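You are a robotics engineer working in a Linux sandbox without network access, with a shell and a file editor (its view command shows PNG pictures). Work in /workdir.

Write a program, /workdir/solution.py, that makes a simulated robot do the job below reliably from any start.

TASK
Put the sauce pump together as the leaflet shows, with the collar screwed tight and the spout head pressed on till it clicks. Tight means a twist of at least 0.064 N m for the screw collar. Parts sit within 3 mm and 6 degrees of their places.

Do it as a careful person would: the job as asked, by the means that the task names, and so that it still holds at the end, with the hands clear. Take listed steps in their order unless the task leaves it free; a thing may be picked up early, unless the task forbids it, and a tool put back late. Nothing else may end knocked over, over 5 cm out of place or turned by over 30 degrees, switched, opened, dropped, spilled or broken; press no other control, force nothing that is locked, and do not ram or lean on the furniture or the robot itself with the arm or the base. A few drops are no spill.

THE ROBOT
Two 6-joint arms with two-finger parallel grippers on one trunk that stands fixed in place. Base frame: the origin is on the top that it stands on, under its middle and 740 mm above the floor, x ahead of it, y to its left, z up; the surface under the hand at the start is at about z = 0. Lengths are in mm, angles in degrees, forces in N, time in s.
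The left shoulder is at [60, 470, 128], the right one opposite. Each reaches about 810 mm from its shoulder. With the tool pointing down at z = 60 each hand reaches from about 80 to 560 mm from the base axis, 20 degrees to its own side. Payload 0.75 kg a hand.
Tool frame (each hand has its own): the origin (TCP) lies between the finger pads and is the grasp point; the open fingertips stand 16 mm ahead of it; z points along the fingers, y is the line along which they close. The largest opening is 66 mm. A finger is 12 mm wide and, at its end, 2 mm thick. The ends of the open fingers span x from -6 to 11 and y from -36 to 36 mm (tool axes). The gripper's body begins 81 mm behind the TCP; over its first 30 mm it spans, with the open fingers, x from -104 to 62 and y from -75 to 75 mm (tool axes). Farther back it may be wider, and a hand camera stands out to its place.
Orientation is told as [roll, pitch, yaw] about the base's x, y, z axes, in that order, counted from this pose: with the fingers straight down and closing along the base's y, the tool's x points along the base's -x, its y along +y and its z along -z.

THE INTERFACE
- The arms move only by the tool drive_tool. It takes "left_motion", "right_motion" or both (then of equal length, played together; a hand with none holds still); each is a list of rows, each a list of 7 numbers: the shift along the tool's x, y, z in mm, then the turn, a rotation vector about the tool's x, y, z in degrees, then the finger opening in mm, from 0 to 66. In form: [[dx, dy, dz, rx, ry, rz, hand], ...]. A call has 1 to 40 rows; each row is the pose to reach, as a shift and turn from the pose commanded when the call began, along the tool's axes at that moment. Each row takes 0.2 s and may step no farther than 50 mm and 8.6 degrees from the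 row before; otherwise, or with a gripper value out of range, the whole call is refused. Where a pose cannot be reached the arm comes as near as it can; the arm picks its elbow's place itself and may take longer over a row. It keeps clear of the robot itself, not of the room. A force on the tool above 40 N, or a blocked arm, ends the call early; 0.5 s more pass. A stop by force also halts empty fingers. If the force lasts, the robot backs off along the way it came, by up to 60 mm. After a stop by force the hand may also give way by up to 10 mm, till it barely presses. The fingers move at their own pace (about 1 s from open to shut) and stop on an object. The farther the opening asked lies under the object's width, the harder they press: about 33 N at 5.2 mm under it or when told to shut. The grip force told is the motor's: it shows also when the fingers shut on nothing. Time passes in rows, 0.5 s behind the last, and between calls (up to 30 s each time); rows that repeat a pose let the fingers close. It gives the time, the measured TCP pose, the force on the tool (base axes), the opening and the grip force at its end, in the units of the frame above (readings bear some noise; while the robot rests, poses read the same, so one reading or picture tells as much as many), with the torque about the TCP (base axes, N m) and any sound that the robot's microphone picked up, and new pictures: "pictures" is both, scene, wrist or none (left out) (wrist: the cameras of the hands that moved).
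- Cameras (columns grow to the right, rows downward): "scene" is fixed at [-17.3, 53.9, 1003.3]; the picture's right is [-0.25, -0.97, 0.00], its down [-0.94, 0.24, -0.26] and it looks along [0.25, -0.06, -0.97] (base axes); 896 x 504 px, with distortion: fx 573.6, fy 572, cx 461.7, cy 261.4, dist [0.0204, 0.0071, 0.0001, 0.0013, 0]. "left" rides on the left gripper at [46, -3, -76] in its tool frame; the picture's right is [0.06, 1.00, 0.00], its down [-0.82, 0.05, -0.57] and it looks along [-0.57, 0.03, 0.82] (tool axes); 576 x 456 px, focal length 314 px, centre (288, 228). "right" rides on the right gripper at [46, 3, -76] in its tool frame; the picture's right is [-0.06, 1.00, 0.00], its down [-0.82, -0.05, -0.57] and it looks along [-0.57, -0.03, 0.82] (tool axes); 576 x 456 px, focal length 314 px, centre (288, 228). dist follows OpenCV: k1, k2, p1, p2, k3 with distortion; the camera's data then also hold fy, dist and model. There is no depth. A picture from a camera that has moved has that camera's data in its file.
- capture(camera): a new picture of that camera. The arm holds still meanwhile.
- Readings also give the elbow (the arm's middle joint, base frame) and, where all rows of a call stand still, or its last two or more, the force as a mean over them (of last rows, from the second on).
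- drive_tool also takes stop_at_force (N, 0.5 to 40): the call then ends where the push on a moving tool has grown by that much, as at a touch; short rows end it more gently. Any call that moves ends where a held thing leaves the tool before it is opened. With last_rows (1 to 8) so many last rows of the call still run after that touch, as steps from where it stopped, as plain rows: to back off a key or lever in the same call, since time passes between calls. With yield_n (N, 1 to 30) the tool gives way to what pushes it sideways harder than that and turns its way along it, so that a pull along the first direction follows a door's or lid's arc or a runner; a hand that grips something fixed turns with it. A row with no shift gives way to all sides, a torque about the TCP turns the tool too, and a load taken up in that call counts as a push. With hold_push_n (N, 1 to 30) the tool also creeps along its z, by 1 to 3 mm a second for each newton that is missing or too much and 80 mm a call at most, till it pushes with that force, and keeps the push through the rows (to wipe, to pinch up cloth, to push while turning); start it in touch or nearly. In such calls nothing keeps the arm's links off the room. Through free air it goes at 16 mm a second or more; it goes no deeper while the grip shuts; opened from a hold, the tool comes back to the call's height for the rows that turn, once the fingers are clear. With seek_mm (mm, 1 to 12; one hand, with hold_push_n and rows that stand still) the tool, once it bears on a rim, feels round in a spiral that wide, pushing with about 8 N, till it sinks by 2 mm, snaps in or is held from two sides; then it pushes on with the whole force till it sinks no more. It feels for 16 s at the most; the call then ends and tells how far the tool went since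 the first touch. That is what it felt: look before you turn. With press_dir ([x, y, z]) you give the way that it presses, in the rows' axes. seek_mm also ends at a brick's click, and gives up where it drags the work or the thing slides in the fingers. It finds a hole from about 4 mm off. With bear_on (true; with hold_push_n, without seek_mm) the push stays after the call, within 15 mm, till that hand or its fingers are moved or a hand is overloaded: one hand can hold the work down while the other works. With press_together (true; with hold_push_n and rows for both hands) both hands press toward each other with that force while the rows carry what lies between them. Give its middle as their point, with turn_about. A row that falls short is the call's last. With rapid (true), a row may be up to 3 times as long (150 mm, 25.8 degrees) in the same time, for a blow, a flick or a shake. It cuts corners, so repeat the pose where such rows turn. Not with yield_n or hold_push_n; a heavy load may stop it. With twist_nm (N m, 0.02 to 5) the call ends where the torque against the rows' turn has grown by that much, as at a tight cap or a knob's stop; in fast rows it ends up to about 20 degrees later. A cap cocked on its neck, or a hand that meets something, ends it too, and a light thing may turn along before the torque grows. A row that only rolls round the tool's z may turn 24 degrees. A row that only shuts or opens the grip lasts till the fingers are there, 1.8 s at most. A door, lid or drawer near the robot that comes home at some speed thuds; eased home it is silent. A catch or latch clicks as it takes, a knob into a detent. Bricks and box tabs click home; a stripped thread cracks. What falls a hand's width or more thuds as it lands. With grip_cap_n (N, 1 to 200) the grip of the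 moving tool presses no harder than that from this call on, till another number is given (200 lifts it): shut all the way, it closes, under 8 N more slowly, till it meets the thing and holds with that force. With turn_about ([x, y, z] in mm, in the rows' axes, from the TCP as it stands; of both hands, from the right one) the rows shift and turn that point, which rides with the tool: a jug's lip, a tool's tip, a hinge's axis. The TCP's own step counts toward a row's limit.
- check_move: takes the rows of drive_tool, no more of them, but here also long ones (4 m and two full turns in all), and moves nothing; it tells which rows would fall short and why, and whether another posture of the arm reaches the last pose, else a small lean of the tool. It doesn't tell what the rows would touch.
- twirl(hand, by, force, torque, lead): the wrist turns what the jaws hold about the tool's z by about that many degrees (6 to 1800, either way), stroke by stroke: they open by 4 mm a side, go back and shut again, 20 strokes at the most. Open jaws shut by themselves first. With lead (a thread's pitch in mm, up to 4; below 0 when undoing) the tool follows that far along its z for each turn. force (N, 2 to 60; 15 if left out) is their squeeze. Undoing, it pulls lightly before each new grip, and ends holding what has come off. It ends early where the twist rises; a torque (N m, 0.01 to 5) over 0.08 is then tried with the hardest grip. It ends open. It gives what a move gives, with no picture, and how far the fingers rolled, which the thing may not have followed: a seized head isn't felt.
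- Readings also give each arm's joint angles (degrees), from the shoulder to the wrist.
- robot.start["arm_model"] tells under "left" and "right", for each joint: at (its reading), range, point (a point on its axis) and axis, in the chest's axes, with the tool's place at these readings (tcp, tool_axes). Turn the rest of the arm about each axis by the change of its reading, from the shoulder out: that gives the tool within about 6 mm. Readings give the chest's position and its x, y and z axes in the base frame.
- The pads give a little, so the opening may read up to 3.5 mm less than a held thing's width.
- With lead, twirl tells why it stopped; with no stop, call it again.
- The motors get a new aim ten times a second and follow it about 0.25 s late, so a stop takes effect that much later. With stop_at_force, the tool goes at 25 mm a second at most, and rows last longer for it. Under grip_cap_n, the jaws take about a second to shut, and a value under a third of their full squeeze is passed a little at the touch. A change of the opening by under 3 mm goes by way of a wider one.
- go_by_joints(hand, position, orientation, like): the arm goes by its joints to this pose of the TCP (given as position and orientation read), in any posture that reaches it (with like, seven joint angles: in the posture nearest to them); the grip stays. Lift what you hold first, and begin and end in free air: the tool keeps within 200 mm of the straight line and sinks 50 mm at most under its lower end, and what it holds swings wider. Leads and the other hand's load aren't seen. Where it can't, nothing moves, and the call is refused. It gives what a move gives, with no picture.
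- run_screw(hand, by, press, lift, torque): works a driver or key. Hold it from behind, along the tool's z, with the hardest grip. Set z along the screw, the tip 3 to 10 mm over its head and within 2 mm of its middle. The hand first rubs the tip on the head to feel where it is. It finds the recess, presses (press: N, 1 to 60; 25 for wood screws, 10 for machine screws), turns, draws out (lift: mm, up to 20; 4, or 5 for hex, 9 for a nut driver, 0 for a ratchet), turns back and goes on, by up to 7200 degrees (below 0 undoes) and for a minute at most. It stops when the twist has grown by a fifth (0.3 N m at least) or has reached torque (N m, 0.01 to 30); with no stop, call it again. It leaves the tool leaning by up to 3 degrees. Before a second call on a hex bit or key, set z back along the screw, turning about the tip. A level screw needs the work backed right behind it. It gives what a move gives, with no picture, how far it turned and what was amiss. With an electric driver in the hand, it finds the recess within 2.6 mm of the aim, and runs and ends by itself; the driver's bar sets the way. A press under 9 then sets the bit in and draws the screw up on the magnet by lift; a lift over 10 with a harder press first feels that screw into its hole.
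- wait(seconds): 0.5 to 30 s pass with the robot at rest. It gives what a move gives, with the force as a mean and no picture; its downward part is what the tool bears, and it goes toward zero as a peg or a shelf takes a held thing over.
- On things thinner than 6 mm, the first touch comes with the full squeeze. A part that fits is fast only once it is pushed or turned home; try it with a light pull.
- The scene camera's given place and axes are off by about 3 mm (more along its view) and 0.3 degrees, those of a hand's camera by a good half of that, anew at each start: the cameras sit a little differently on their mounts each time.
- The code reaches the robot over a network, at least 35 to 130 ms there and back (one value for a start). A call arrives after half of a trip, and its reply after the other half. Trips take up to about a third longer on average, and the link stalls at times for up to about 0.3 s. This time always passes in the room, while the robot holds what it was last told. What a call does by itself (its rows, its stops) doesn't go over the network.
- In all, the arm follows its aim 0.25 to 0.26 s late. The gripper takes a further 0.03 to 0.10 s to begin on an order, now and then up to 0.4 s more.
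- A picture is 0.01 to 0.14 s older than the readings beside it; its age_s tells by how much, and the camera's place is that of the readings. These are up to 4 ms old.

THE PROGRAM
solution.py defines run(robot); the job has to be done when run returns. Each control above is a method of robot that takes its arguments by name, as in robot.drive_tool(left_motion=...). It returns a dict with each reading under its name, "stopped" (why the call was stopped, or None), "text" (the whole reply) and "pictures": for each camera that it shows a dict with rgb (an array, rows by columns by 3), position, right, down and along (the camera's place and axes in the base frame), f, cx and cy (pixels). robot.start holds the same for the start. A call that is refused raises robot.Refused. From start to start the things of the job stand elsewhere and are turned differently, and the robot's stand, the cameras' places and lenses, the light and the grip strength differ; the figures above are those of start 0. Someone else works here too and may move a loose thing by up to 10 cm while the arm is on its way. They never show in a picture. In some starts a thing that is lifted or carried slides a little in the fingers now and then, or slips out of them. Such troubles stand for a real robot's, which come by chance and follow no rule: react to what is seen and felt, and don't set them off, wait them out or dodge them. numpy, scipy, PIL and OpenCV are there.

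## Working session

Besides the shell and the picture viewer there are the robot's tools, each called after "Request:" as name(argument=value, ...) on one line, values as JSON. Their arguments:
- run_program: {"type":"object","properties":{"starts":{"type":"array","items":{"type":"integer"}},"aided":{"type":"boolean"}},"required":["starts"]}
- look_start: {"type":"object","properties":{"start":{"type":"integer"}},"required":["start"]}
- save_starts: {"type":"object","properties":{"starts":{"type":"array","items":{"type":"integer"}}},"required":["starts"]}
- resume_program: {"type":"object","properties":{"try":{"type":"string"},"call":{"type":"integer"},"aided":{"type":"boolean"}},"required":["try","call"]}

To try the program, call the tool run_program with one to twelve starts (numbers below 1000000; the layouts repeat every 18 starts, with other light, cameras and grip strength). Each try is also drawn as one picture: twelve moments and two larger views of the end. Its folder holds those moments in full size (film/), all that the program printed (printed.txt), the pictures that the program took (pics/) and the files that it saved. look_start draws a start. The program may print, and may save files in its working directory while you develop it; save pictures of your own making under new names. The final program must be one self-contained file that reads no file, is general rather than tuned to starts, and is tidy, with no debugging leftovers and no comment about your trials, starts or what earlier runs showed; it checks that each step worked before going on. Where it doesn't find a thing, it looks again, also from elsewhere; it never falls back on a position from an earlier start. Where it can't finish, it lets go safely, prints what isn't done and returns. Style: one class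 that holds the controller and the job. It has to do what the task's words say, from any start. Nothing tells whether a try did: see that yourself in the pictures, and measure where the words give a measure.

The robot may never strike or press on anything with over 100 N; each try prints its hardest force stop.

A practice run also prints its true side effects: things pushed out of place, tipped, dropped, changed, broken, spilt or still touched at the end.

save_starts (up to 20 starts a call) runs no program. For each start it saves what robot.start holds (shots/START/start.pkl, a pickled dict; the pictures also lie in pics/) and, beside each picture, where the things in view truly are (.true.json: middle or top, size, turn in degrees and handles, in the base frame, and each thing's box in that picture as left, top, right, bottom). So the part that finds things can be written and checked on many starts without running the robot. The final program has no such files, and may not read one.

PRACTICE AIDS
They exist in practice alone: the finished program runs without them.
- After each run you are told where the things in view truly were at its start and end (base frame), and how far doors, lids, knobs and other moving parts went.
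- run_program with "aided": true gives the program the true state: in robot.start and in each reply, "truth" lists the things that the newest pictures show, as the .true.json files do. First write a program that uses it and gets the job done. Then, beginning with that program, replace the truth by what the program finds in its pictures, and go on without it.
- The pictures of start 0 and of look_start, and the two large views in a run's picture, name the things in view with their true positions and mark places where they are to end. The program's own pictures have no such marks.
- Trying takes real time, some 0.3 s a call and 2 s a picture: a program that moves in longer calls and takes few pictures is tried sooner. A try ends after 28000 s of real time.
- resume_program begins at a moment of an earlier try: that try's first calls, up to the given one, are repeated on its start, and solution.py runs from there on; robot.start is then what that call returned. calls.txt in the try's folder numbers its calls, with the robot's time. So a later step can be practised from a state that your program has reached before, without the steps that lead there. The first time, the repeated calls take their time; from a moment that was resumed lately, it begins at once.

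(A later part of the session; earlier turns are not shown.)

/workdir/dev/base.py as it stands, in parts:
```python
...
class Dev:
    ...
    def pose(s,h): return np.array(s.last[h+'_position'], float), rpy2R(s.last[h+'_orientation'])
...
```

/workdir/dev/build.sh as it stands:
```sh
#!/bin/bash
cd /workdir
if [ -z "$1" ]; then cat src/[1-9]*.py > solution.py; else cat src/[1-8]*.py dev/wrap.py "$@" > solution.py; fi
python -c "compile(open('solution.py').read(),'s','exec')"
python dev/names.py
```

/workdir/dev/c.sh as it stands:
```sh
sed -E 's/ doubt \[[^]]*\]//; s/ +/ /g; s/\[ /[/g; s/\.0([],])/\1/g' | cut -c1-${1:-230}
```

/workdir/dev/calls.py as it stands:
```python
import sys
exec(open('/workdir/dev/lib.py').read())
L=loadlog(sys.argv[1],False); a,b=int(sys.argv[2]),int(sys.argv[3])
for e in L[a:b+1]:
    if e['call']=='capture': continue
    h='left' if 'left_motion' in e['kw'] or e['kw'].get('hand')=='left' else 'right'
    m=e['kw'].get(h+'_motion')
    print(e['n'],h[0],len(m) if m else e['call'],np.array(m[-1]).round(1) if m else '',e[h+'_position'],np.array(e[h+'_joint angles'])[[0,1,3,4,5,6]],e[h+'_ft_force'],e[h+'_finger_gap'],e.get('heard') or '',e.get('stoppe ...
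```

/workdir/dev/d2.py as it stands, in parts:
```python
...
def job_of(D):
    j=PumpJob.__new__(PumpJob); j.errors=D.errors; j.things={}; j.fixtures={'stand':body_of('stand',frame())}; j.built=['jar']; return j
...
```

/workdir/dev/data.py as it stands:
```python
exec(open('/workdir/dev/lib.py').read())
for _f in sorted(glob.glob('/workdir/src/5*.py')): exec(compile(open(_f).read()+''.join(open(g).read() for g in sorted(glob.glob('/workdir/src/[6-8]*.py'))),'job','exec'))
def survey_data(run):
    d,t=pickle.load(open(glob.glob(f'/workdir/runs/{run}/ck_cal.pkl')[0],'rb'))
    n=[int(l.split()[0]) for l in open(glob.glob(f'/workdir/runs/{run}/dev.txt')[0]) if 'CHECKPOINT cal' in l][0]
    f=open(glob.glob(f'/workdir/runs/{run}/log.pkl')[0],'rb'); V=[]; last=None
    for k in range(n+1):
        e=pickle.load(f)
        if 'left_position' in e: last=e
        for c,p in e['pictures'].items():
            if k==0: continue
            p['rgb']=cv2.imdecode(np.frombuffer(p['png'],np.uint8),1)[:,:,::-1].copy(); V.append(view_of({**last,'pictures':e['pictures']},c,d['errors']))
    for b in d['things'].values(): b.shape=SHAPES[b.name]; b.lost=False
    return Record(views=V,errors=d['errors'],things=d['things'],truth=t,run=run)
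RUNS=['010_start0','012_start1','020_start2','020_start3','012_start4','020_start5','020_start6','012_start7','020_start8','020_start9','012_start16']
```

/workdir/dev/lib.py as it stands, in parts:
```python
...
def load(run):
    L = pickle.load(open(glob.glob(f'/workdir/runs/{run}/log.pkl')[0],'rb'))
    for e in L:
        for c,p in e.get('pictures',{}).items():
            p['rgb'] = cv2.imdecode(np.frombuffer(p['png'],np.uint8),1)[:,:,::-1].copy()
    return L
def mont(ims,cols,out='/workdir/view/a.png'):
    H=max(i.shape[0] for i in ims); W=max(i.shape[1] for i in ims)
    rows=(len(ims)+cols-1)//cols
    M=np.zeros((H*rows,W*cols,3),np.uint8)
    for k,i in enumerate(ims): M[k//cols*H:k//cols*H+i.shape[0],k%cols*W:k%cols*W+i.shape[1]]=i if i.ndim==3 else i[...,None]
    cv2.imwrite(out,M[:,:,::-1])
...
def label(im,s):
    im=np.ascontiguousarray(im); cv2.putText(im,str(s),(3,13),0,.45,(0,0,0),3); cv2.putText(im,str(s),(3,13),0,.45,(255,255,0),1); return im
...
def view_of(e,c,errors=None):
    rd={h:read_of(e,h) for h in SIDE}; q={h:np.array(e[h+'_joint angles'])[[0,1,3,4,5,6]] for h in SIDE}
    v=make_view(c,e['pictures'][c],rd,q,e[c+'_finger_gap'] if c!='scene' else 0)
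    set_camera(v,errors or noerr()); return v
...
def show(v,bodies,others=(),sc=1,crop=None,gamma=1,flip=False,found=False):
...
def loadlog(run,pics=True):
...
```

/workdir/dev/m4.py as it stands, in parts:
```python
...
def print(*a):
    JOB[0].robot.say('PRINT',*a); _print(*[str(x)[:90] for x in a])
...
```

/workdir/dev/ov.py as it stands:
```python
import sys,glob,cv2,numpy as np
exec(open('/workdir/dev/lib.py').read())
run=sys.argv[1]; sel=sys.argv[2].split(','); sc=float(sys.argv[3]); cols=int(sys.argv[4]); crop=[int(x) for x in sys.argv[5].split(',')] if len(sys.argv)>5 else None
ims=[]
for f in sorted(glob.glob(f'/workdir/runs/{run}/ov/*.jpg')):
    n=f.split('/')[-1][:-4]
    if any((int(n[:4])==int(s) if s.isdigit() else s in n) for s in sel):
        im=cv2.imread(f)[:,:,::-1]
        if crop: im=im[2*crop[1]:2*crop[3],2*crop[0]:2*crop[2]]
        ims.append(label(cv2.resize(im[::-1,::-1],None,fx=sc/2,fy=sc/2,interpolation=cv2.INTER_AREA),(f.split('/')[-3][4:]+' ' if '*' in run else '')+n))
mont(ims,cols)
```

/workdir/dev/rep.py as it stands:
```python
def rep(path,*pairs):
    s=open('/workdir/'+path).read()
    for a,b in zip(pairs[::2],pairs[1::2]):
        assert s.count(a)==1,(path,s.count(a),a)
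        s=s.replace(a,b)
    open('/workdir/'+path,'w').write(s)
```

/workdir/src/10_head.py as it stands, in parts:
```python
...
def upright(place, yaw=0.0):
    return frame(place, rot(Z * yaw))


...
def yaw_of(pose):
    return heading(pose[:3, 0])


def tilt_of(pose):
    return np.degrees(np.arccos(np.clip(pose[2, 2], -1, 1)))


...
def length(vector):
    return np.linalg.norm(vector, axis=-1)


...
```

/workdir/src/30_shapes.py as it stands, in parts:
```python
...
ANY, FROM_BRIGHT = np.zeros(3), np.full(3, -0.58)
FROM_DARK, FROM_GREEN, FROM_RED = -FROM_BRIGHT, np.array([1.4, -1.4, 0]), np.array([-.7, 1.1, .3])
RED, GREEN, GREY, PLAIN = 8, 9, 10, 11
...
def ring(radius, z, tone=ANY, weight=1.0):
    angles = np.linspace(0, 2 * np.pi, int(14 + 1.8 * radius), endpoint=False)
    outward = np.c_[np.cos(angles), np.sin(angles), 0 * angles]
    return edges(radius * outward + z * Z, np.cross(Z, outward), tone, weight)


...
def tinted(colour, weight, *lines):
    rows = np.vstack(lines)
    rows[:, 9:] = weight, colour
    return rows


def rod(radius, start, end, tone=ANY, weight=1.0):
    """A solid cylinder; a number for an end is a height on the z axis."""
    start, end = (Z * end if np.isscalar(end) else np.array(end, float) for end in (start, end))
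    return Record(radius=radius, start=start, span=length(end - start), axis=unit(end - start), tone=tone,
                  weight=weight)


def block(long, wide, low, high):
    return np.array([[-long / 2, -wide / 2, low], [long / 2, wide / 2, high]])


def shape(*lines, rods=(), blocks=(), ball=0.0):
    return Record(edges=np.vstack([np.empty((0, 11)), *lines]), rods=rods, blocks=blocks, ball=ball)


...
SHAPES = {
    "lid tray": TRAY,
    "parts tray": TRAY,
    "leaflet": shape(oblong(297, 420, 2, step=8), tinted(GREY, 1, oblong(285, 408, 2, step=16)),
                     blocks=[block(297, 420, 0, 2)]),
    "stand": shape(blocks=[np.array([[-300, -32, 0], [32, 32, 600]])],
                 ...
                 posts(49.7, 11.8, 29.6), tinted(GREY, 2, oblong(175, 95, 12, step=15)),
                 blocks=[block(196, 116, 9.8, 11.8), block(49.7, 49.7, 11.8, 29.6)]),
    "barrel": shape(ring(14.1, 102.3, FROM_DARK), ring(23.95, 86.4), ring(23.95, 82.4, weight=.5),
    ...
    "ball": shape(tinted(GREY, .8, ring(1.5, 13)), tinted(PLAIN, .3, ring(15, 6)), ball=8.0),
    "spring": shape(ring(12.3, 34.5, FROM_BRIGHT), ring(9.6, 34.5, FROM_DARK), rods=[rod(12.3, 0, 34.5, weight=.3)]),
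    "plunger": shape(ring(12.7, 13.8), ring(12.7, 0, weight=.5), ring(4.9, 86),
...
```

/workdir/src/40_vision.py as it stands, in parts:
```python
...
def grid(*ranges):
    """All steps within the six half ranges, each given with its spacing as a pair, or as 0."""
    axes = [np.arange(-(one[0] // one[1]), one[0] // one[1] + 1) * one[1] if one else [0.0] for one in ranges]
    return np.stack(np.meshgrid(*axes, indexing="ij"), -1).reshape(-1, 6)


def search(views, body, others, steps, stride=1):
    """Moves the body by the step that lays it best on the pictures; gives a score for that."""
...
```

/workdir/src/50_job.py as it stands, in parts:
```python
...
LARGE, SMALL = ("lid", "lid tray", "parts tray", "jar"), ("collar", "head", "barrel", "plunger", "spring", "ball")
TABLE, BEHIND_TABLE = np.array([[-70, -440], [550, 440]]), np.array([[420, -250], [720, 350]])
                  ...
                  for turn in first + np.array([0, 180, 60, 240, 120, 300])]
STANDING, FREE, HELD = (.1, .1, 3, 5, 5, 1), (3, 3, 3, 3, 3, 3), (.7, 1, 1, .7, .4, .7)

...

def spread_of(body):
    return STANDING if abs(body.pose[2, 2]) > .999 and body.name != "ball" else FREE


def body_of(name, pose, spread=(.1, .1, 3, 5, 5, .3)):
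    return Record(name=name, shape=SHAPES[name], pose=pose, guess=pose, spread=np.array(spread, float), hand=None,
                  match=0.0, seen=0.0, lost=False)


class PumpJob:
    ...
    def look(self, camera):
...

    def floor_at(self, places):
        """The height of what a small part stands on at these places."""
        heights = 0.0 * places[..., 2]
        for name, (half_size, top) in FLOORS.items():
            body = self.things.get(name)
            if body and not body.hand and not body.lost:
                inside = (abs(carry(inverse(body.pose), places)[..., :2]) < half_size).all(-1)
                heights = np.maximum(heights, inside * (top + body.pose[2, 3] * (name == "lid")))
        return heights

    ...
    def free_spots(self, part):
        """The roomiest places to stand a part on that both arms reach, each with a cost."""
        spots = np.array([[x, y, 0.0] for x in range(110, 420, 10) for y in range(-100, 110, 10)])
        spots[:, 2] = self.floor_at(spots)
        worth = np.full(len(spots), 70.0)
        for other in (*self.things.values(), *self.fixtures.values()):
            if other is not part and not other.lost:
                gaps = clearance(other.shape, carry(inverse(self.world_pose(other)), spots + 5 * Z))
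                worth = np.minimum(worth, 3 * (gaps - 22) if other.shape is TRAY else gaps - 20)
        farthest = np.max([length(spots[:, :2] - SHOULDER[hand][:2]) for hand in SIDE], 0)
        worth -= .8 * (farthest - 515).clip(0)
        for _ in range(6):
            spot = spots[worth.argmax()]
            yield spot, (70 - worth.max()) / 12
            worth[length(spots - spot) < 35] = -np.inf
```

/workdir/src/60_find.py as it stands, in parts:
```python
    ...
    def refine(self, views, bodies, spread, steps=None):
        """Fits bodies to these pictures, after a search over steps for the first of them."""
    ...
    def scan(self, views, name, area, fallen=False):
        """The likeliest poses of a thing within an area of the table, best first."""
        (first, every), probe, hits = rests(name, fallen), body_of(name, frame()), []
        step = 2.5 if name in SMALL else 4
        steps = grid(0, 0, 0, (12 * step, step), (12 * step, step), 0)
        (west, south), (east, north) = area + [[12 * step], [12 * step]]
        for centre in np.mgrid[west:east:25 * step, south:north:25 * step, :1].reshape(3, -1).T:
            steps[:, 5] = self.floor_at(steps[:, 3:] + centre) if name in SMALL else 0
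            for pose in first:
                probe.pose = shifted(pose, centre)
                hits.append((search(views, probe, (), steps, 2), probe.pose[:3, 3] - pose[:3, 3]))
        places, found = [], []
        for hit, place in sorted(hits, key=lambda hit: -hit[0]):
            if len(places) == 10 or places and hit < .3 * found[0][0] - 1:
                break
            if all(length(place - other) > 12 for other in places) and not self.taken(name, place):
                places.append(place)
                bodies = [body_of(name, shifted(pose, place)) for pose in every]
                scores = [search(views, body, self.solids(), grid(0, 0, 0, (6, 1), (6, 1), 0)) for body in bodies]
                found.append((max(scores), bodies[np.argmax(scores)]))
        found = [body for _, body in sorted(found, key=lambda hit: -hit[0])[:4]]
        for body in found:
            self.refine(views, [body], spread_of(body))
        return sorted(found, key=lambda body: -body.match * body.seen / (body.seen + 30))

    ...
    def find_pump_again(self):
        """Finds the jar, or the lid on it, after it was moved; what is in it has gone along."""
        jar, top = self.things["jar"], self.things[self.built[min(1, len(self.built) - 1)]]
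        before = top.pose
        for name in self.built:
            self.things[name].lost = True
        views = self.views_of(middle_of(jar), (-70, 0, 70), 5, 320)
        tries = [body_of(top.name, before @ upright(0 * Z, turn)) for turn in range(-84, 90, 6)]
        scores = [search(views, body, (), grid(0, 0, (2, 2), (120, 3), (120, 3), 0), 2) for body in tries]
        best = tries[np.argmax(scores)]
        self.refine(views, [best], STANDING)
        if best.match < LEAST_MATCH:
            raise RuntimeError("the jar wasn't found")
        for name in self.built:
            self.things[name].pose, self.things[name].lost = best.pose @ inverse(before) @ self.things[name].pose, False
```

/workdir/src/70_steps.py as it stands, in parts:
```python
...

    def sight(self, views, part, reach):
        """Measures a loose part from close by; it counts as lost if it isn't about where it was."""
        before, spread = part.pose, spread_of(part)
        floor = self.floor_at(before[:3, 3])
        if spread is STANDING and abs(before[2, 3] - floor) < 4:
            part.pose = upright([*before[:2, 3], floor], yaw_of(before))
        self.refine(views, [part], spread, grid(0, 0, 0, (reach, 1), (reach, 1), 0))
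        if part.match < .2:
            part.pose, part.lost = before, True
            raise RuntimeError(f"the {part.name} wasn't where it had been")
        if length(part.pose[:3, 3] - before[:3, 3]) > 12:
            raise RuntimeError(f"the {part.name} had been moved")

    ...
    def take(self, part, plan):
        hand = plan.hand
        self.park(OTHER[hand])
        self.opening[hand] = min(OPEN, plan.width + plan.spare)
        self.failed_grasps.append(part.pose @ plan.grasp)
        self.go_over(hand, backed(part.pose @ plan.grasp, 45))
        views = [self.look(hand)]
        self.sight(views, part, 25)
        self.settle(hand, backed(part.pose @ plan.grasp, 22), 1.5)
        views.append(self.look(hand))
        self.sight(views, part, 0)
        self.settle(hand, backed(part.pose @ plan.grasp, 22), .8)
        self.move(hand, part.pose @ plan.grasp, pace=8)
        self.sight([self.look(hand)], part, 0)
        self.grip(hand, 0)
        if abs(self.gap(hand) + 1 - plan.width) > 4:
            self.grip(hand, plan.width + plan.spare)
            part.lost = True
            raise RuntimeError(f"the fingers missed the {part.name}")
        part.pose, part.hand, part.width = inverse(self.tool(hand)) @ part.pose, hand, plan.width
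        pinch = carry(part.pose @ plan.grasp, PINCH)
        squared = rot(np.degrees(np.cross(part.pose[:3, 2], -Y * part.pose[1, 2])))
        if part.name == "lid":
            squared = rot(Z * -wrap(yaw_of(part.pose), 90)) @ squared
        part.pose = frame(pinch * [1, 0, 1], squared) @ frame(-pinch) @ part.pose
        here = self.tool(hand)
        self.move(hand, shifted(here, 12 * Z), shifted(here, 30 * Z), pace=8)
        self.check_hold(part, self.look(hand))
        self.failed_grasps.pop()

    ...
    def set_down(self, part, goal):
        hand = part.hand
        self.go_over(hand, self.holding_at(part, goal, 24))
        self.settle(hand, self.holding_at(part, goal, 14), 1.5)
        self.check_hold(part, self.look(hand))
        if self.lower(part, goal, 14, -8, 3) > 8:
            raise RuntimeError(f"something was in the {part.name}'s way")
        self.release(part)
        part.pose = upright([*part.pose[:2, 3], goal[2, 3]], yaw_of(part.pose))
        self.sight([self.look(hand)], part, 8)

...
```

```bash
cd /workdir; python - <<'E'
exec(open('/workdir/dev/rep.py').read())
rep('src/30_shapes.py','blocks=[block(196, 116, 9.8, 11.8), block(49.7, 49.7, 11.8, 29.6)])','blocks=[block(180, 100, 0, 9.8), block(196, 116, 9.8, 11.8), block(49.7, 49.7, 11.8, 29.6)])')
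E
cat > /tmp/a.py <<'E'
exec(open('/workdir/dev/data.py').read())
import re
ims=[]
for run in ('020_start2','020_start3','020_start5','020_start6','020_start8','020_start9'):
    d,t=pickle.load(open(f'/workdir/runs/{run}/ck_cal.pkl','rb')); L=loadlog(run,False)
    ln=[l for l in open(f'/workdir/runs/{run}/dev.txt') if 'sight spring' in l][:3]
    for l in ln:
        n=int(l.split()[0]); e=L[n]; c=list(e['pictures'])[0]; p=e['pictures'][c]; p['rgb']=cv2.imdecode(np.frombuffer(p['png'],np.uint8),1)[:,:,::-1].copy()
        v=view_of(e,c,d['errors']); at=np.array(re.search(r'at \[([^]]*)\]',l).group(1).split(),float)
        im=show(v,[],crop=(at+18*Z,150),sc=1.6,flip=True); ims.append(label(im,run[-1]+' '+re.search(r'm0\S+',l).group(0)))
mont(ims,6)
E
python /tmp/a.py
```

```text
(no output)
```

View /workdir/view/a.png

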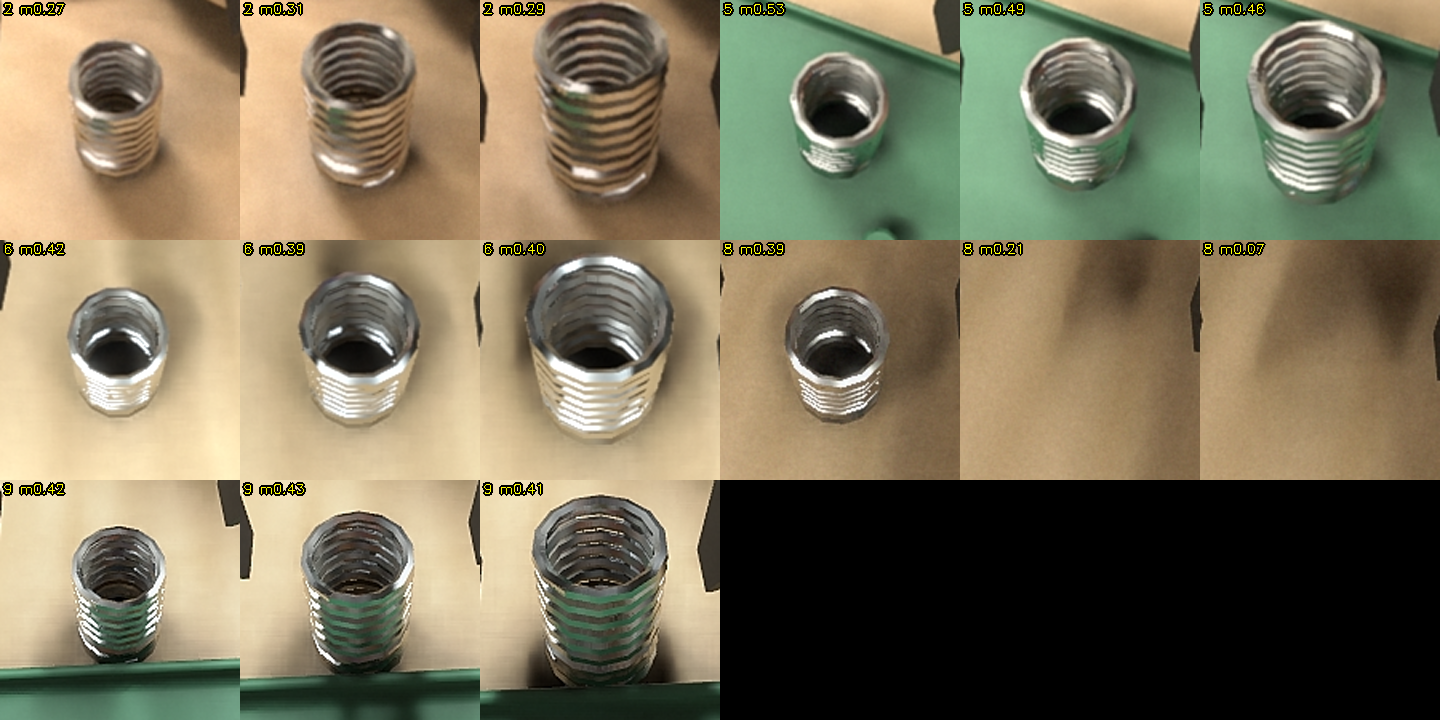

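```bash
cd /workdir; cat > /tmp/a.py <<'E'
__name__='x'
exec(open('/workdir/dev/d2.py').read())
import re
R=[rod(12.3,0,34.5,weight=.3)]
VAR={'old':SHAPES['spring'],
 'any':shape(ring(12.3,34.5),ring(9.6,34.5,FROM_DARK),tinted(GREY,.5,ring(5,34.5)),rods=R),
 'any2':shape(ring(12.3,34.5),ring(9.6,34.5),tinted(GREY,.5,ring(5,34.5)),rods=R),
 'coil':shape(ring(12.3,34.5),ring(9.6,34.5,FROM_DARK),*(ring(12.3,z,weight=.4) for z in (1,12,23)),tinted(GREY,.5,ring(5,34.5)),rods=R)}
for run in ('020_start2','020_start5','020_start6','020_start8','020_start9'):
    d,t=pickle.load(open(f'/workdir/runs/{run}/ck_cal.pkl','rb')); L=loadlog(run,False); D=survey_data(run); j=job_of(D); j.things={n:b for n,b in D.things.items() if n in LARGE}
    ln=[l for l in open(f'/workdir/runs/{run}/dev.txt') if 'sight spring' in l][:3]
    for k,f in VAR.items():
        SHAPES['spring']=f; o=[]
        for l in ln:
            n=int(l.split()[0]); e=L[n]; c=list(e['pictures'])[0]; p=e['pictures'][c]; p['rgb']=cv2.imdecode(np.frombuffer(p['png'],np.uint8),1)[:,:,::-1].copy()
            v=view_of(e,c,d['errors']); at=np.array(re.search(r'at \[([^]]*)\]',l).group(1).split(),float)
            b=body_of('spring',upright(at+[3,-2,0])); j.refine([v],[b],STANDING,grid(0,0,0,(25,1),(25,1),0)); o.append(f"{b.match:.2f}{(b.pose[:2,3]-at[:2]).round(1)}")
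        C=j.scan(D.views,'spring',TABLE)
        print(run[-1],k,*o,'|',*[f"{c.match:.2f}@{length(c.pose[:2,3]-D.things['spring'].pose[:2,3]):.0f}" for c in C[:3]])
E
export OMP_NUM_THREADS=1; python /tmp/a.py
```

```text
2 old 0.32[1.2 1.2] 0.28[1.5 0.6] 0.30[-0.5  0.7] | 0.42@1 0.30@210 0.26@146
2 any 0.47[1.2 1.3] 0.44[1.6 0.7] 0.38[3.2 1.5] | 0.46@1 0.29@420 0.26@145
2 any2 0.53[1.2 1.3] 0.49[1.6 0.7] 0.40[1.2 0.1] | 0.49@1 0.32@420 0.33@144
2 coil 0.46[1.3 1.3] 0.43[2.2 1.1] 0.37[2.7 1.1] | 0.46@1 0.27@87 0.27@143
5 old 0.51[-0.1 -0.1] 0.46[-0.  -0.1] 0.46[-0. -0.] | 0.53@1 0.26@234 0.24@232
5 any 0.53[-0. -0.] 0.49[ 0. -0.] 0.50[-0.1  0.1] | 0.54@1 0.29@385 0.29@182
5 any2 0.55[-0.1 -0. ] 0.55[ 0. -0.] 0.53[-0.3  0. ] | 0.56@2 0.34@386 0.35@225
5 coil 0.51[-0.1 -0.1] 0.48[-0.1 -0.1] 0.50[-0.2  0. ] | 0.52@2 0.29@186 0.27@231
6 old 0.44[-0.  -0.1] 0.36[-0.2  0.3] 0.41[0.  0.2] | 0.35@2 0.26@433 0.23@612
6 any 0.47[0.2 0.2] 0.43[-0.1 -0.5] 0.47[ 0.1 -0.5] | 0.48@1 0.32@611 0.31@611
6 any2 0.47[0.2 0.2] 0.48[0.  0.4] 0.51[-0.   0.2] | 0.53@2 0.37@610 0.36@434
6 coil 0.48[0.2 0. ] 0.46[-0.1 -0.4] 0.48[-0.  -0.3] | 0.49@2 0.29@611 0.29@611
8 old 0.40[ 0.1 -0.1] 0.08[-22.5 -15. ] 0.05[26.2  5.2] | 0.49@1 0.33@459 0.25@516
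8 any 0.50[0.3 0.6] 0.03[-22.5 -14.9] 0.04[28.7  2.8] | 0.54@1 0.33@542 0.28@514
8 any2 0.49[0.3 0.8] 0.03[-21.9 -15.3] 0.04[28.   3.4] | 0.53@1 0.36@511 0.35@545
8 coil 0.49[0.3 0.5] 0.03[-23.7 -21.3] 0.02[27.  -1.8] | 0.55@1 0.30@488 0.29@542
9 old 0.47[0.  0.9] 0.42[-0.1  0.2] 0.41[-0.1  0.1] | 0.49@0 0.28@391 0.26@395
9 any 0.53[-0.1 -0.3] 0.53[ 0.1 -0.7] 0.50[ 0.2 -1.6] | 0.52@1 0.30@340 0.29@390
9 any2 0.56[-0.1 -0.3] 0.50[-0.  -0.9] 0.48[ 0.3 -1.1] | 0.53@1 0.39@397 0.36@341
9 coil 0.51[-0.1 -0.1] 0.54[ 0.1 -0.9] 0.48[ 0.1 -0. ] | 0.51@0 0.32@344 0.27@154
```

```bash
cd /workdir; cat > /tmp/e.py <<'E'
exec(open('/workdir/dev/rep.py').read())
rep('src/30_shapes.py','''shape(ring(12.3, 34.5, FROM_BRIGHT), ring(9.6, 34.5, FROM_DARK), rods=[rod(12.3, 0, 34.5, weight=.3)]),''',
'''shape(ring(12.3, 34.5), ring(9.6, 34.5, FROM_DARK), *(ring(12.3, z, weight=.4) for z in (1, 12, 23)),
                    tinted(GREY, .5, ring(5, 34.5)), rods=[rod(12.3, 0, 34.5, weight=.3)]),''')
rep('src/50_job.py','''def spread_of(body):
    return STANDING if abs(body.pose[2, 2]) > .999 and body.name != "ball" else FREE
''','''def spread_of(body, height=1.0):
    """How far a thing at rest may be from its guess: turns, then shifts."""
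    tilt = .1 if abs(body.pose[2, 2]) > .999 else 3
    return tilt, tilt, 3, 5, 5, height
''','STANDING, FREE, HELD = (.1, .1, 3, 5, 5, 1), (3, 3, 3, 3, 3, 3), (.7, 1, 1, .7, .4, .7)','HELD = (.7, 1, 1, .7, .4, .7)')
rep('src/60_find.py','self.refine(views, [body], spread_of(body))','self.refine(views, [body], spread_of(body, 3))','self.refine(views, [best], STANDING)','self.refine(views, [best], spread_of(best))')
rep('src/70_steps.py','''    def sight(self, views, part, reach):
        """Measures a loose part from close by; it counts as lost if it isn't about where it was."""
        before, spread = part.pose, spread_of(part)
        floor = self.floor_at(before[:3, 3])
        if spread is STANDING and abs(before[2, 3] - floor) < 4:
            part.pose = upright([*before[:2, 3], floor], yaw_of(before))
        self.refine(views, [part], spread, grid(0, 0, 0, (reach, 1), (reach, 1), 0))
        if part.match < .2:
''','''    def sight(self, hand, part, reach):
        """Measures a loose part from close by; it counts as lost if it isn't about where it was."""
        before, floor = part.pose, self.floor_at(part.pose[:3, 3], part)
        if tilt_of(before) < 2 and abs(before[2, 3] - floor) < 3.5:
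            part.pose = upright([*before[:2, 3], floor], yaw_of(before))
        self.refine([self.look(hand)], [part], spread_of(part), grid(0, 0, 0, (reach, 1), (reach, 1), 0))
        if part.match < .27:
''',
'''        views = [self.look(hand)]
        self.sight(views, part, 25)
''','''        self.sight(hand, part, 25)
''','''        views.append(self.look(hand))
        self.sight(views, part, 0)
''','''        self.sight(hand, part, 6)
''','self.sight([self.look(hand)], part, 0)','self.sight(hand, part, 0)','self.sight([self.look(hand)], part, 8)','self.sight(hand, part, 8)')
rep('src/50_job.py','def floor_at(self, places):','def floor_at(self, places, part=None):','if body and not body.hand and not body.lost:\n                inside','if body and body is not part and not body.hand and not body.lost:\n                inside',
'spots[:, 2] = self.floor_at(spots)','spots[:, 2] = self.floor_at(spots, part)',"what a small part stands on","what a part would stand on")
E
python /tmp/e.py; grep -n "FREE\|STANDING" src/*; dev/build.sh dev/m4.py dev/full.py
```

```text
(no output)
```

Request:
run_program(starts=[10,14], aided=true)

```text
start 10: the program ran to its end; ended at 517 s after 207 calls; force stops 0; side effects: none; picture: runs/023_start10/film.png
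truly, at the start (base frame, mm): sauce jar middle [245.0, 110.0, 43.0], turned 97.0 degrees; pump lid middle [313.0, 327.0, 19.0], turned -6.0 degrees; pump barrel middle [447.0, 52.0, 51.0], turned 102.0 degrees; valve ball middle [391.0, 6.0, 8.0], turned -111.0 degrees; pump spring middle [451.0, -252.0, 18.0], turned -158.0 degrees; plunger middle [407.0, -101.0, 47.0], turned -77.0 degrees; screw collar middle [331.0, -88.0, 13.0], turned -27.0 degrees; spout head middle [135.0, -136.0, 17.0], turned 143.0 degrees; green parts tray middle [306.0, -124.0, 8.0], turned -89.0 degrees; sauce pump leaflet middle [609.0, 102.0, 133.0], turned -89.0 degrees; green lid tray middle [313.0, 327.0, 5.0], turned -96.0 degrees; glass cloth middle [577.0, -257.0, 27.0], its own corners [[539.0, -300.0, 1.0], [548.0, -386.0, 6.0], [612.0, -285.0, 1.0], [522.0, -140.0, 11.0]], 17% lying open
truly, at the end (base frame, mm): sauce jar middle [245.0, 110.0, 43.0], turned 97.0 degrees; pump lid middle [246.0, 109.0, 92.0], turned -82.0 degrees; pump barrel middle [246.0, 109.0, 75.0], turned 100.0 degrees; valve ball middle [391.0, 6.0, 8.0], turned -111.0 degrees; pump spring middle [451.0, -252.0, 18.0], turned -158.0 degrees; plunger middle [407.0, -101.0, 47.0], turned -77.0 degrees; screw collar middle [331.0, -88.0, 13.0], turned -27.0 degrees; spout head middle [135.0, -136.0, 17.0], turned 143.0 degrees; teal t-shirt middle [382.0, 583.0, 44.0], its own corners (two of the hem, then the upper outer ends) [[288.0, 575.0, 3.0], [392.0, 601.0, 2.0], [301.0, 454.0, 12.0], [313.0, 642.0, 1.0]], the middle of its top edge [492.0, 551.0, 5.0], 12% lying open; green lid tray middle [313.0, 327.0, 5.0], turned -96.0 degrees; box of nitrile gloves middle [480.0, -800.0, 241.0],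 turned 90.0 degrees; green parts tray middle [306.0, -124.0, 8.0], turned -89.0 degrees; glass cloth middle [577.0, -257.0, 27.0], its own corners [[539.0, -300.0, 1.0], [548.0, -386.0, 6.0], [612.0, -285.0, 1.0], [522.0, -140.0, 11.0]], 17% lying open
Setback: no way was found to take the ball.
Setback: no way was found to take the ball.
Setback: no way was found to take the ball.
Setback: no way was found to take the ball.
Setback: no way was found to take the ball.
Setback: no way was found to take the ball.
Setback: no way was found to take the ball.
Not fitted: ball, spring, plunger, collar, head

start 14: the program ran to its end; ended at 1090 s after 526 calls; force stops 0; side effects: none; picture: runs/023_start14/film.png
truly, at the start (base frame, mm): sauce jar middle [259.0, 101.0, 43.0], turned 85.0 degrees; pump lid middle [268.0, 337.0, 19.0], turned -3.0 degrees; pump barrel middle [440.0, 40.0, 51.0], turned 27.0 degrees; valve ball middle [349.0, -144.0, 12.0], turned -173.0 degrees; pump spring middle [409.0, -59.0, 22.0], turned 32.0 degrees; plunger middle [222.0, -169.0, 47.0], turned -79.0 degrees; screw collar middle [258.0, -232.0, 9.0], turned 95.0 degrees; spout head middle [437.0, -167.0, 21.0], turned 67.0 degrees; green parts tray middle [300.0, -120.0, 8.0], turned -90.0 degrees; sauce pump leaflet middle [600.0, 100.0, 133.0], turned -90.0 degrees; green lid tray middle [268.0, 337.0, 5.0], turned -93.0 degrees; glass cloth middle [577.0, -257.0, 27.0], its own corners [[539.0, -300.0, 1.0], [548.0, -386.0, 6.0], [612.0, -285.0, 1.0], [522.0, -140.0, 11.0]], 17% lying open
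truly, at the end (base frame, mm): sauce jar middle [259.0, 101.0, 43.0], turned 85.0 degrees; pump lid middle [260.0, 100.0, 92.0], turned -95.0 degrees; pump barrel middle [260.0, 99.0, 75.0], turned -5.0 degrees; pump spring middle [408.0, 68.0, 12.0], turned -92.0 degrees; plunger middle [79.0, 70.0, 10.0], turned 119.0 degrees; screw collar middle [258.0, -232.0, 9.0], turned 95.0 degrees; spout head middle [437.0, -167.0, 21.0], turned 67.0 degrees; teal t-shirt middle [382.0, 583.0, 44.0], its own corners (two of the hem, then the upper outer ends) [[288.0, 575.0, 3.0], [392.0, 601.0, 2.0], [301.0, 454.0, 12.0], [313.0, 642.0, 1.0]], the middle of its top edge [492.0, 551.0, 5.0], 12% lying open; green lid tray middle [268.0, 337.0, 5.0], turned -93.0 degrees; glass cloth middle [577.0, -257.0, 27.0], its own corners [[539.0, -300.0, 1.0], [548.0, -386.0, 6.0], [612.0, -285.0, 1.0], [522.0, -140.0, 11.0]], 17% lying open; green parts tray middle [300.0, -120.0, 8.0], turned -90.0 degrees
Setback: the jar's label wasn't found.
Setback: the plunger wasn't where it had been.
Setback: the plunger wasn't where it had been.
Setback: the hand didn't get to its pose.
Setback: the plunger didn't sit in its place.
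Setback: no way was found to take the plunger.
Setback: no way was found to take the plunger.
Setback: no way was found to take the plunger.
Not fitted: plunger, collar, head
```

```bash
cd /workdir; cat runs/023_start10/dev.txt | grep -v "^[0-9]* scan\|  sight " | dev/c.sh 200 | head -50; echo; cat runs/023_start14/dev.txt | grep -v "^[0-9]* scan\|  sight \|  check_hold\|sight_pump" | dev/c.sh 200 | head -70
```

```text
40 >> capture taken
40 cal 19 t4.9 ('lid', array([-0.1, -0.9, 2. ]), np.float64(0.71)) ('lid tray', array([-0.1, -1.6, 1.1]), np.float64(0.65)) ('parts tray', array([-0. , -2.1, 1.8]), np.float64(0.62)) ('jar', array([-0
44 label: jar yaw 97 jar:[245, 110, 43] z[0, 85] yaw97.0 tilt0
44 CHECKPOINT cal
44 plan lid left 0.4 22 [28. 1. 129. 3. 50. 22.] [246. 110. 72.] t0.1
56 check_hold lid by [-0. -0. -0.1 0.1 -0.1 -0.1] m0.69 s141 at [314.9 324.7 31.8] yaw174 tilt0.3 in [3.2 -0.1 30. ] lid:[314, 325, 50] z[35, 65] yaw-6.0 tilt0
60 check_hold lid by [-0. 0. -0. -0.1 -0. 0.1] m0.70 s141 at [249.7 84.3 102.7] yaw98 tilt0.3 in [3.1 -0.1 30.1] lid:[249, 84, 121] z[106, 136] yaw-82.0 tilt0
62 check_hold lid by [-0. -0. -0. -0. 0. 0.] m0.69 s142 at [246.8 110.5 94.7] yaw98 tilt0.2 in [3.1 -0.1 30.1] lid:[246, 110, 113] z[98, 128] yaw-82.0 tilt0
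69 lower lid from 20.0 to 0.7 off [0.2 -0.1] F[1.6 -1.3 13.6] gap49.4
76 is_seated lid by [0.1 0.2 0.4 0.6 -0.1 0.1] m0.69 s467 at [246.4 110.1 72.5] yaw98 tilt0.2 lid:[245, 110, 92] z[77, 106] yaw-82.0 tilt0
76 DONE lid:[245, 110, 92] z[77, 106] yaw-82.0 tilt0 
76 CHECKPOINT lid
76 plan barrel left 1.7 22 [46. 37. 58. 2. 72. 2.] [246. 110. 19.] t0.3
88 check_hold barrel by [0.4 -0.1 -0.2 -0.1 -0.9 0.5] m0.59 s111 at [448. 52.4 26.6] yaw0 tilt0.5 in [22.6 -0.9 101.4] barrel:[447, 52, 81] z[29, 132] yaw102.0 tilt1
91 check_hold barrel by [0. -0. -0. -0.1 -0. -0. ] m0.59 s111 at [257.4 86.2 123.1] yaw-23 tilt0.3 in [22.5 -0.9 101.4] barrel:[256, 86, 177] z[126, 228] yaw79.0 tilt0
91 sight_pump lid by [0. -0.1 0. -0.1 0.5 0.3] m0.66 s61 at [246.3 110.7 72.7] yaw98 tilt0.2 lid:[245, 110, 92] z[77, 106] yaw-82.0 tilt0
93 check_hold barrel by [0. 0. -0. 0.1 -0. -0. ] m0.64 s111 at [247.9 112. 115.3] yaw-23 tilt0.5 in [22.6 -0.9 101.3] barrel:[246, 112, 169] z[118, 220] yaw79.0 tilt1
93 sight_pump lid by [0.1 -0.1 0. 0.1 0. 0.1] m0.70 s164 at [246.4 110.7 72.8] yaw98 tilt0.2 lid:[245, 110, 92] z[77, 106] yaw-82.0 tilt0
115 lower barrel from 94.0 to 17.2 off [1.9 -3.6] F[-1.6 1.4 13.9] gap31.3
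127 lower barrel from 11.2 to 1.7 off [1.5 -2.4] F[-2.4 4.4 9.2] gap31.3
127 turn_in 24 deg 17.2 -> 1.7
134 sight_pump lid by [-0.1 0.1 0. 0.4 -1.8 -0.2] m0.68 s403 at [246.7 108.9 72.6] yaw98 tilt0.2 lid:[246, 109, 92] z[77, 106] yaw-82.0 tilt0
134 is_seated barrel by [-0.2 0.3 0. -0.8 -0. 1.4] m0.68 s212 at [246. 108.8 21. ] yaw7 tilt0.4 barrel:[246, 109, 75] z[24, 126] yaw100.0 tilt0
134 DONE barrel:[246, 109, 75] z[24, 126] yaw100.0 tilt0 
134 CHECKPOINT barrel
134 plan ball none t1.3
134 plan ball none t1.5
134 PRINT Setback: no way was found to take the ball.
146 plan ball none t1.4
146 plan ball none t1.3
146 PRINT Setback: no way was found to take the ball.
158 plan ball none t1.1
158 plan ball none t1.7
158 PRINT Setback: no way was found to take the ball.
170 plan ball none t1.2
170 plan ball none t1.6
170 PRINT Setback: no way was found to take the ball.
182 plan ball none t1.3
182 plan ball none t1.7
182 PRINT Setback: no way was found to take the ball.
194 plan ball none t1.4
194 plan ball none t1.6
194 PRINT Setback: no way was found to take the ball.
206 plan ball none t1.2
206 plan ball none t1.5
206 PRINT Setback: no way was found to take the ball.
207 PRINT Not fitted: ball, spring, plunger, collar, head

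40 >> capture taken
40 cal 19 t4.3 ('lid', array([0. , 3.9, 3.2]), np.float64(0.7)) ('lid tray', array([0.4, 6.5, 5.8]), np.float64(0.63)) ('parts tray', array([0.5, 7.6, -1.2]), np.float64(0.56)) ('jar', array([0.1, 2.8
51 PRINT Setback: the jar's label wasn't found.
92 >> capture taken
92 cal 19 t2.2 ('lid', array([-0.5, 3. , 0.1]), np.float64(0.7)) ('lid tray', array([-0.4, 2.8, -0.1]), np.float64(0.54)) ('jar', array([-0.5, 2.9, -2.3]), np.float64(0.11)) ('parts tray', array([-0.3
92 cal 19 t3.0 ('lid', array([0.3, 1. , 0.6]), np.float64(0.7)) ('lid tray', array([0.2, 0.9, 0.5]), np.float64(0.62)) ('parts tray', array([0.3, 2.9, -0.5]), np.float64(0.56)) ('jar', array([0.2, 1.6
98 label: jar yaw 85 jar:[259, 101, 43] z[0, 85] yaw85.0 tilt0
98 CHECKPOINT cal
98 plan lid left 0.4 22 [32. -6. 138. -1. 49. 27.] [262. 101. 77.] t0.1
125 lower lid from 20.0 to 0.7 off [0.2 -1. ] F[-0.3 -0.2 13.1] gap49.6
132 is_seated lid by [0.1 0.1 0.2 0.4 -0.7 0.3] m0.72 s450 at [262.2 100.4 77.7] yaw85 tilt0.2 lid:[259, 100, 92] z[77, 106] yaw-95.0 tilt0
132 DONE lid:[259, 100, 92] z[77, 106] yaw-95.0 tilt0 
132 CHECKPOINT lid
132 plan barrel left 1.7 22 [49. 40. 54. -1. 75. 2.] [262. 100. 24.] t0.3
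170 lower barrel from 94.0 to 17.4 off [1.2 -2.7] F[0.7 -1.2 13.5] gap30.7
184 lower barrel from 11.4 to 1.2 off [1.1 -1.9] F[0.4 1.7 12.2] gap30.7
184 turn_in -30 deg 17.4 -> 1.2
191 is_seated barrel by [0.1 0.2 0. -1.3 0.1 1.4] m0.67 s212 at [260.5 100.1 26.2] yaw-35 tilt0.2 barrel:[258, 99, 75] z[24, 126] yaw-5.0 tilt0
191 DONE barrel:[258, 99, 75] z[24, 126] yaw-5.0 tilt0 
191 CHECKPOINT barrel
191 plan ball left 5.0 22 [66. 57. 41. -5. 53. 8.] [261. 100. 129.] t0.8
214 lower ball from 110.0 to 100.7 off [-1.3 -1.3] F[-0.4 -0.3 2.8] gap14.3
221 DONE ball:[259, 99, 36] z[26, 47] yaw-53.0 tilt89 
221 CHECKPOINT ball
221 plan spring none t0.6
221 plan spring right 2.1 22 [48. 45. 56. 1. 82. 19.] [130. -40. 0.] t0.9
241 lower spring from 14.0 to -0.2 off [1.4 0.6] F[0.1 -1.4 14.4] gap23.2
245 plan spring left 0.6 22 [83. 38. 70. -1. 73. -54.] [262. 99. 114.] t0.2
271 lower spring from 86.0 to 70.5 off [0.5 -1.6] F[1.7 -3.3 9.3] gap23.9
279 lower spring from 77.4 to 64.8 off [1.4 -2.6] F[3.6 -4.7 7.2] gap23.6
284 lower spring from 71.6 to 69.8 off [0.9 -0.8] F[2.2 -1. 12.3] gap23.2
296 lower spring from 76.7 to 63.5 off [1.5 -2.6] F[1.2 -2.6 7.6] gap23.2
302 lower spring from 70.1 to 63.0 off [2.5 -0.1] F[3. -1.6 9.2] gap23.2
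307 lower spring from 69.9 to 66.7 off [1.7 -1.5] F[1.2 -4.6 11. ] gap23.2
314 lower spring from 73.6 to 62.7 off [1.1 0.4] F[1.1 -1.4 10.6] gap23.2
320 lower spring from 69.6 to 63.0 off [-0.8 -2.4] F[0.3 -1.5 7.1] gap23.2
324 lower spring from 69.8 to 71.6 off [-0.6 -1.8] F[1.7 -3.7 13.3] gap23.2
335 lower spring from 78.6 to 66.9 off [0.5 -2.9] F[3. -3.4 10.9] gap23.2
340 lower spring from 73.9 to 71.7 off [-0.5 -1.9] F[2. -1.6 14.5] gap23.2
352 lower spring from 78.5 to 65.0 off [4.5 -2.3] F[4.5 -5.4 11.5] gap23.2
359 lower spring from 71.9 to 62.0 off [0.1 0.1] F[-0.2 -1.3 11.2] gap23.2
367 DONE spring:[261, 98, 138] z[116, 159] yaw130.0 tilt29 
367 CHECKPOINT spring
367 plan plunger none t0.5
367 plan plunger right 1.6 22 [60. 5. 113. 1. 65. 1.] [130. -40. 0.] t1.1
376 PRINT Setback: the plunger wasn't where it had been.
384 plan plunger none t0.6
384 plan plunger right 1.6 22 [60. 5. 113. 1. 66. -29.] [130. -40. 0.] t1.3
392 PRINT Setback: the plunger wasn't where it had been.
400 plan plunger none t0.6
400 plan plunger right 1.6 22 [60. 5. 113. 1. 66. 30.] [130. -40. 0.] t1.2
417 lower plunger from 14.0 to 1.9 off [0.6 2.8] F[1.6 3.5 12.4] gap10.8
421 plan plunger left 0.4 22 [82. 36. 66. -1. 79. 35.] [261. 103. 91.] t0.3
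442 PRINT Setback: the hand didn't get to its pose.
466 lower plunger from 50.0 to 0.6 off [0.6 -4.2] F[1.6 -4.2 12. ] gap10.8
473 is_seated plunger by [-0.2 -0.5 -0. -3.4 2.7 -6.2] m0.27 s107 at [260.1 102.5 83.8] yaw-5 tilt0.6 plunger:[249, 106, 146] z[102, 191] yaw-89.0 tilt38
473 PRINT Setback: the plunger didn't sit in its place.
489 plan plunger none t0.5
489 plan plunger none t1.7
489 PRINT Setback: no way was found to take the plunger.
502 >> drive_tool heard: thud
505 plan plunger none t0.7
505 plan plunger none t2.2
505 PRINT Setback: no way was found to take the plunger.
525 plan plunger none t0.0
525 plan plunger none t0.1
525 PRINT Setback: no way was found to take the plunger.
526 PRINT Not fitted: plunger, collar, head
```

```bash
cd /workdir; grep -n "" runs/023_start14/dev.txt | sed -n '/245 plan spring/,/284 lower/p' | cut -d: -f2- | dev/c.sh 220; python dev/calls.py 023_start14 262 272; grep "^4[0-9] \|^5[01] " runs/023_start14/dev.txt | grep -i "jar\|label" | dev/c.sh; python dev/ov.py 023_start14 253,259,261,272,280 1 3 140,60,440,400
```

```text
245 plan spring left 0.6 22 [83. 38. 70. -1. 73. -54.] [262. 99. 114.] t0.2
248 sight spring by [-0. -0. 0. -1.3 -0.2 0.7] m0.45 s94 at [129.2 -40.4 0.7] yaw0 tilt0.0 spring:[127, -40, 18] z[0, 36] yaw31.0 tilt0
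251 sight spring by [-0. -0. 0. -0.2 -0.5 -0.3] m0.52 s95 at [129.1 -40.8 -0.3] yaw0 tilt0.0 spring:[127, -40, 18] z[0, 36] yaw31.0 tilt0
254 sight spring by [-0. -0. 0. 0.1 0.4 1. ] m0.44 s95 at [129.1 -40.5 1. ] yaw0 tilt0.0 spring:[127, -40, 18] z[0, 36] yaw31.0 tilt0
260 sight_pump lid by [0.1 -0. 0.1 0. -0. 0.1] m0.68 s87 at [261.8 100.1 78.4] yaw85 tilt0.2 lid:[259, 100, 92] z[77, 106] yaw-95.0 tilt0
260 sight_pump barrel by [-0. -0.1 -0. 0.3 -0.1 -0. ] m0.67 s88 at [261.8 99.8 27. ] yaw-35 tilt0.3 barrel:[259, 99, 75] z[24, 126] yaw-5.0 tilt0
262 sight_pump lid by [-0.2 -0.1 -0.1 0.1 0. -0.3] m0.67 s237 at [261.9 100.1 78.1] yaw85 tilt0.1 lid:[259, 100, 92] z[77, 106] yaw-95.0 tilt0
262 sight_pump barrel by [-0.1 -0.2 -0. 0.4 -0.3 0. ] m0.65 s166 at [262.4 99.4 26.7] yaw-35 tilt0.2 barrel:[259, 99, 75] z[24, 126] yaw-5.0 tilt0
271 lower spring from 86.0 to 70.5 off [0.5 -1.6] F[1.7 -3.3 9.3] gap23.9
279 lower spring from 77.4 to 64.8 off [1.4 -2.6] F[3.6 -4.7 7.2] gap23.6
284 lower spring from 71.6 to 69.8 off [0.9 -0.8] F[2.2 -1. 12.3] gap23.2
262 l 1 [0. 0. 0. 0. 0. 0. 0.] [264.0, 99.3, 177.0] [61.5 13.2 82.5 -0.6 84.9  9.5] [0.1, -1.4, 2.7] 23.9  
263 l 8 [0.1 0.  2.3 0.  0.  0.1 0. ] [264.6, 99.9, 174.8] [61.3 13.4 82.7 -0.5 84.7  9.2] [0.8, -0.6, 2.1] 23.9  
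264 l 8 [-0.1 -0.2  0.9 -0.1  0.   0.   0. ] [263.9, 99.8, 173.9] [61.5 13.3 82.9 -0.7 84.6  9.3] [-0.3, 1.9, 1.0] 23.9  
265 l 8 [-0.5  0.3  0.4  0.   0.  -0.1  0. ] [264.5, 98.9, 173.4] [61.4 13.6 82.6 -0.6 84.6  9.3] [-0.9, 0.4, 1.6] 23.9  
266 l 8 [ 0.4  0.2  0.  -0.   0.  -0.   0. ] [264.6, 99.4, 173.8] [61.4 13.4 82.8 -0.7 84.5  9.3] [0.0, 0.1, 1.8] 23.9  
267 l 2 [-0.  -0.1  4.   0.   0.   0.   0. ] [264.1, 99.6, 169.9] [61.5 13.5 83.4 -0.7 83.8  9.4] [1.1, -0.9, 2.3] 23.9  
268 l 2 [-0.  -0.1  4.   0.   0.   0.   0. ] [263.6, 99.4, 166.0] [61.5 13.5 84.1 -0.7 83.2  9.4] [1.2, -0.9, 2.2] 23.9  
269 l 2 [-0.  -0.1  4.   0.   0.   0.   0. ] [263.5, 99.5, 161.4] [61.5 13.6 84.8 -0.7 82.3  9.4] [0.7, -1.6, 3.4] 23.9  
270 l 2 [-0.  -0.1  4.   0.   0.   0.   0. ] [263.8, 99.3, 159.1] [61.6 13.6 85.3 -0.8 81.6  9.5] [2.1, -3.1, 7.9] 23.9  
271 l 2 [-0.  -0.1  4.   0.   0.   0.   0. ] [264.8, 98.3, 158.0] [61.5 13.6 85.5 -0.8 81.   9.5] [1.7, -3.3, 9.3] 23.9  
272 l 1 [0. 0. 0. 0. 0. 0. 0.] [264.9, 98.3, 157.9] [61.5 13.6 85.6 -0.8 80.9  9.5] [3.2, -4.4, 8.3] 23.9  
40 scan jar 1 t4 [256 101 42] y85 t0 m0.47 s117 | [202 201 42] y-1 t0 m0.27 s126 | jar:[259, 101, 43] z[0, 85] yaw85.0 tilt0
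40 cal 19 t4.3 ('lid', array([0. , 3.9, 3.2]), np.float64(0.7)) ('lid tray', array([0.4, 6.5, 5.8]), np.float64(0.63)) ('parts tray', array([0.5, 7.6, -1.2]), np.float64(0.56)) ('jar', array([0.1, 2.8, -0.1]), np.float64(0.57))
51 PRINT Setback: the jar's label wasn't found.Traceback (most recent call last):
  File "/workdir/dev/ov.py", line 11, in <module>
    mont(ims,cols)
    ~~~~^^^^^^^^^^
  File "<string>", line 12, in mont
ValueError: max() iterable argument is empty
```

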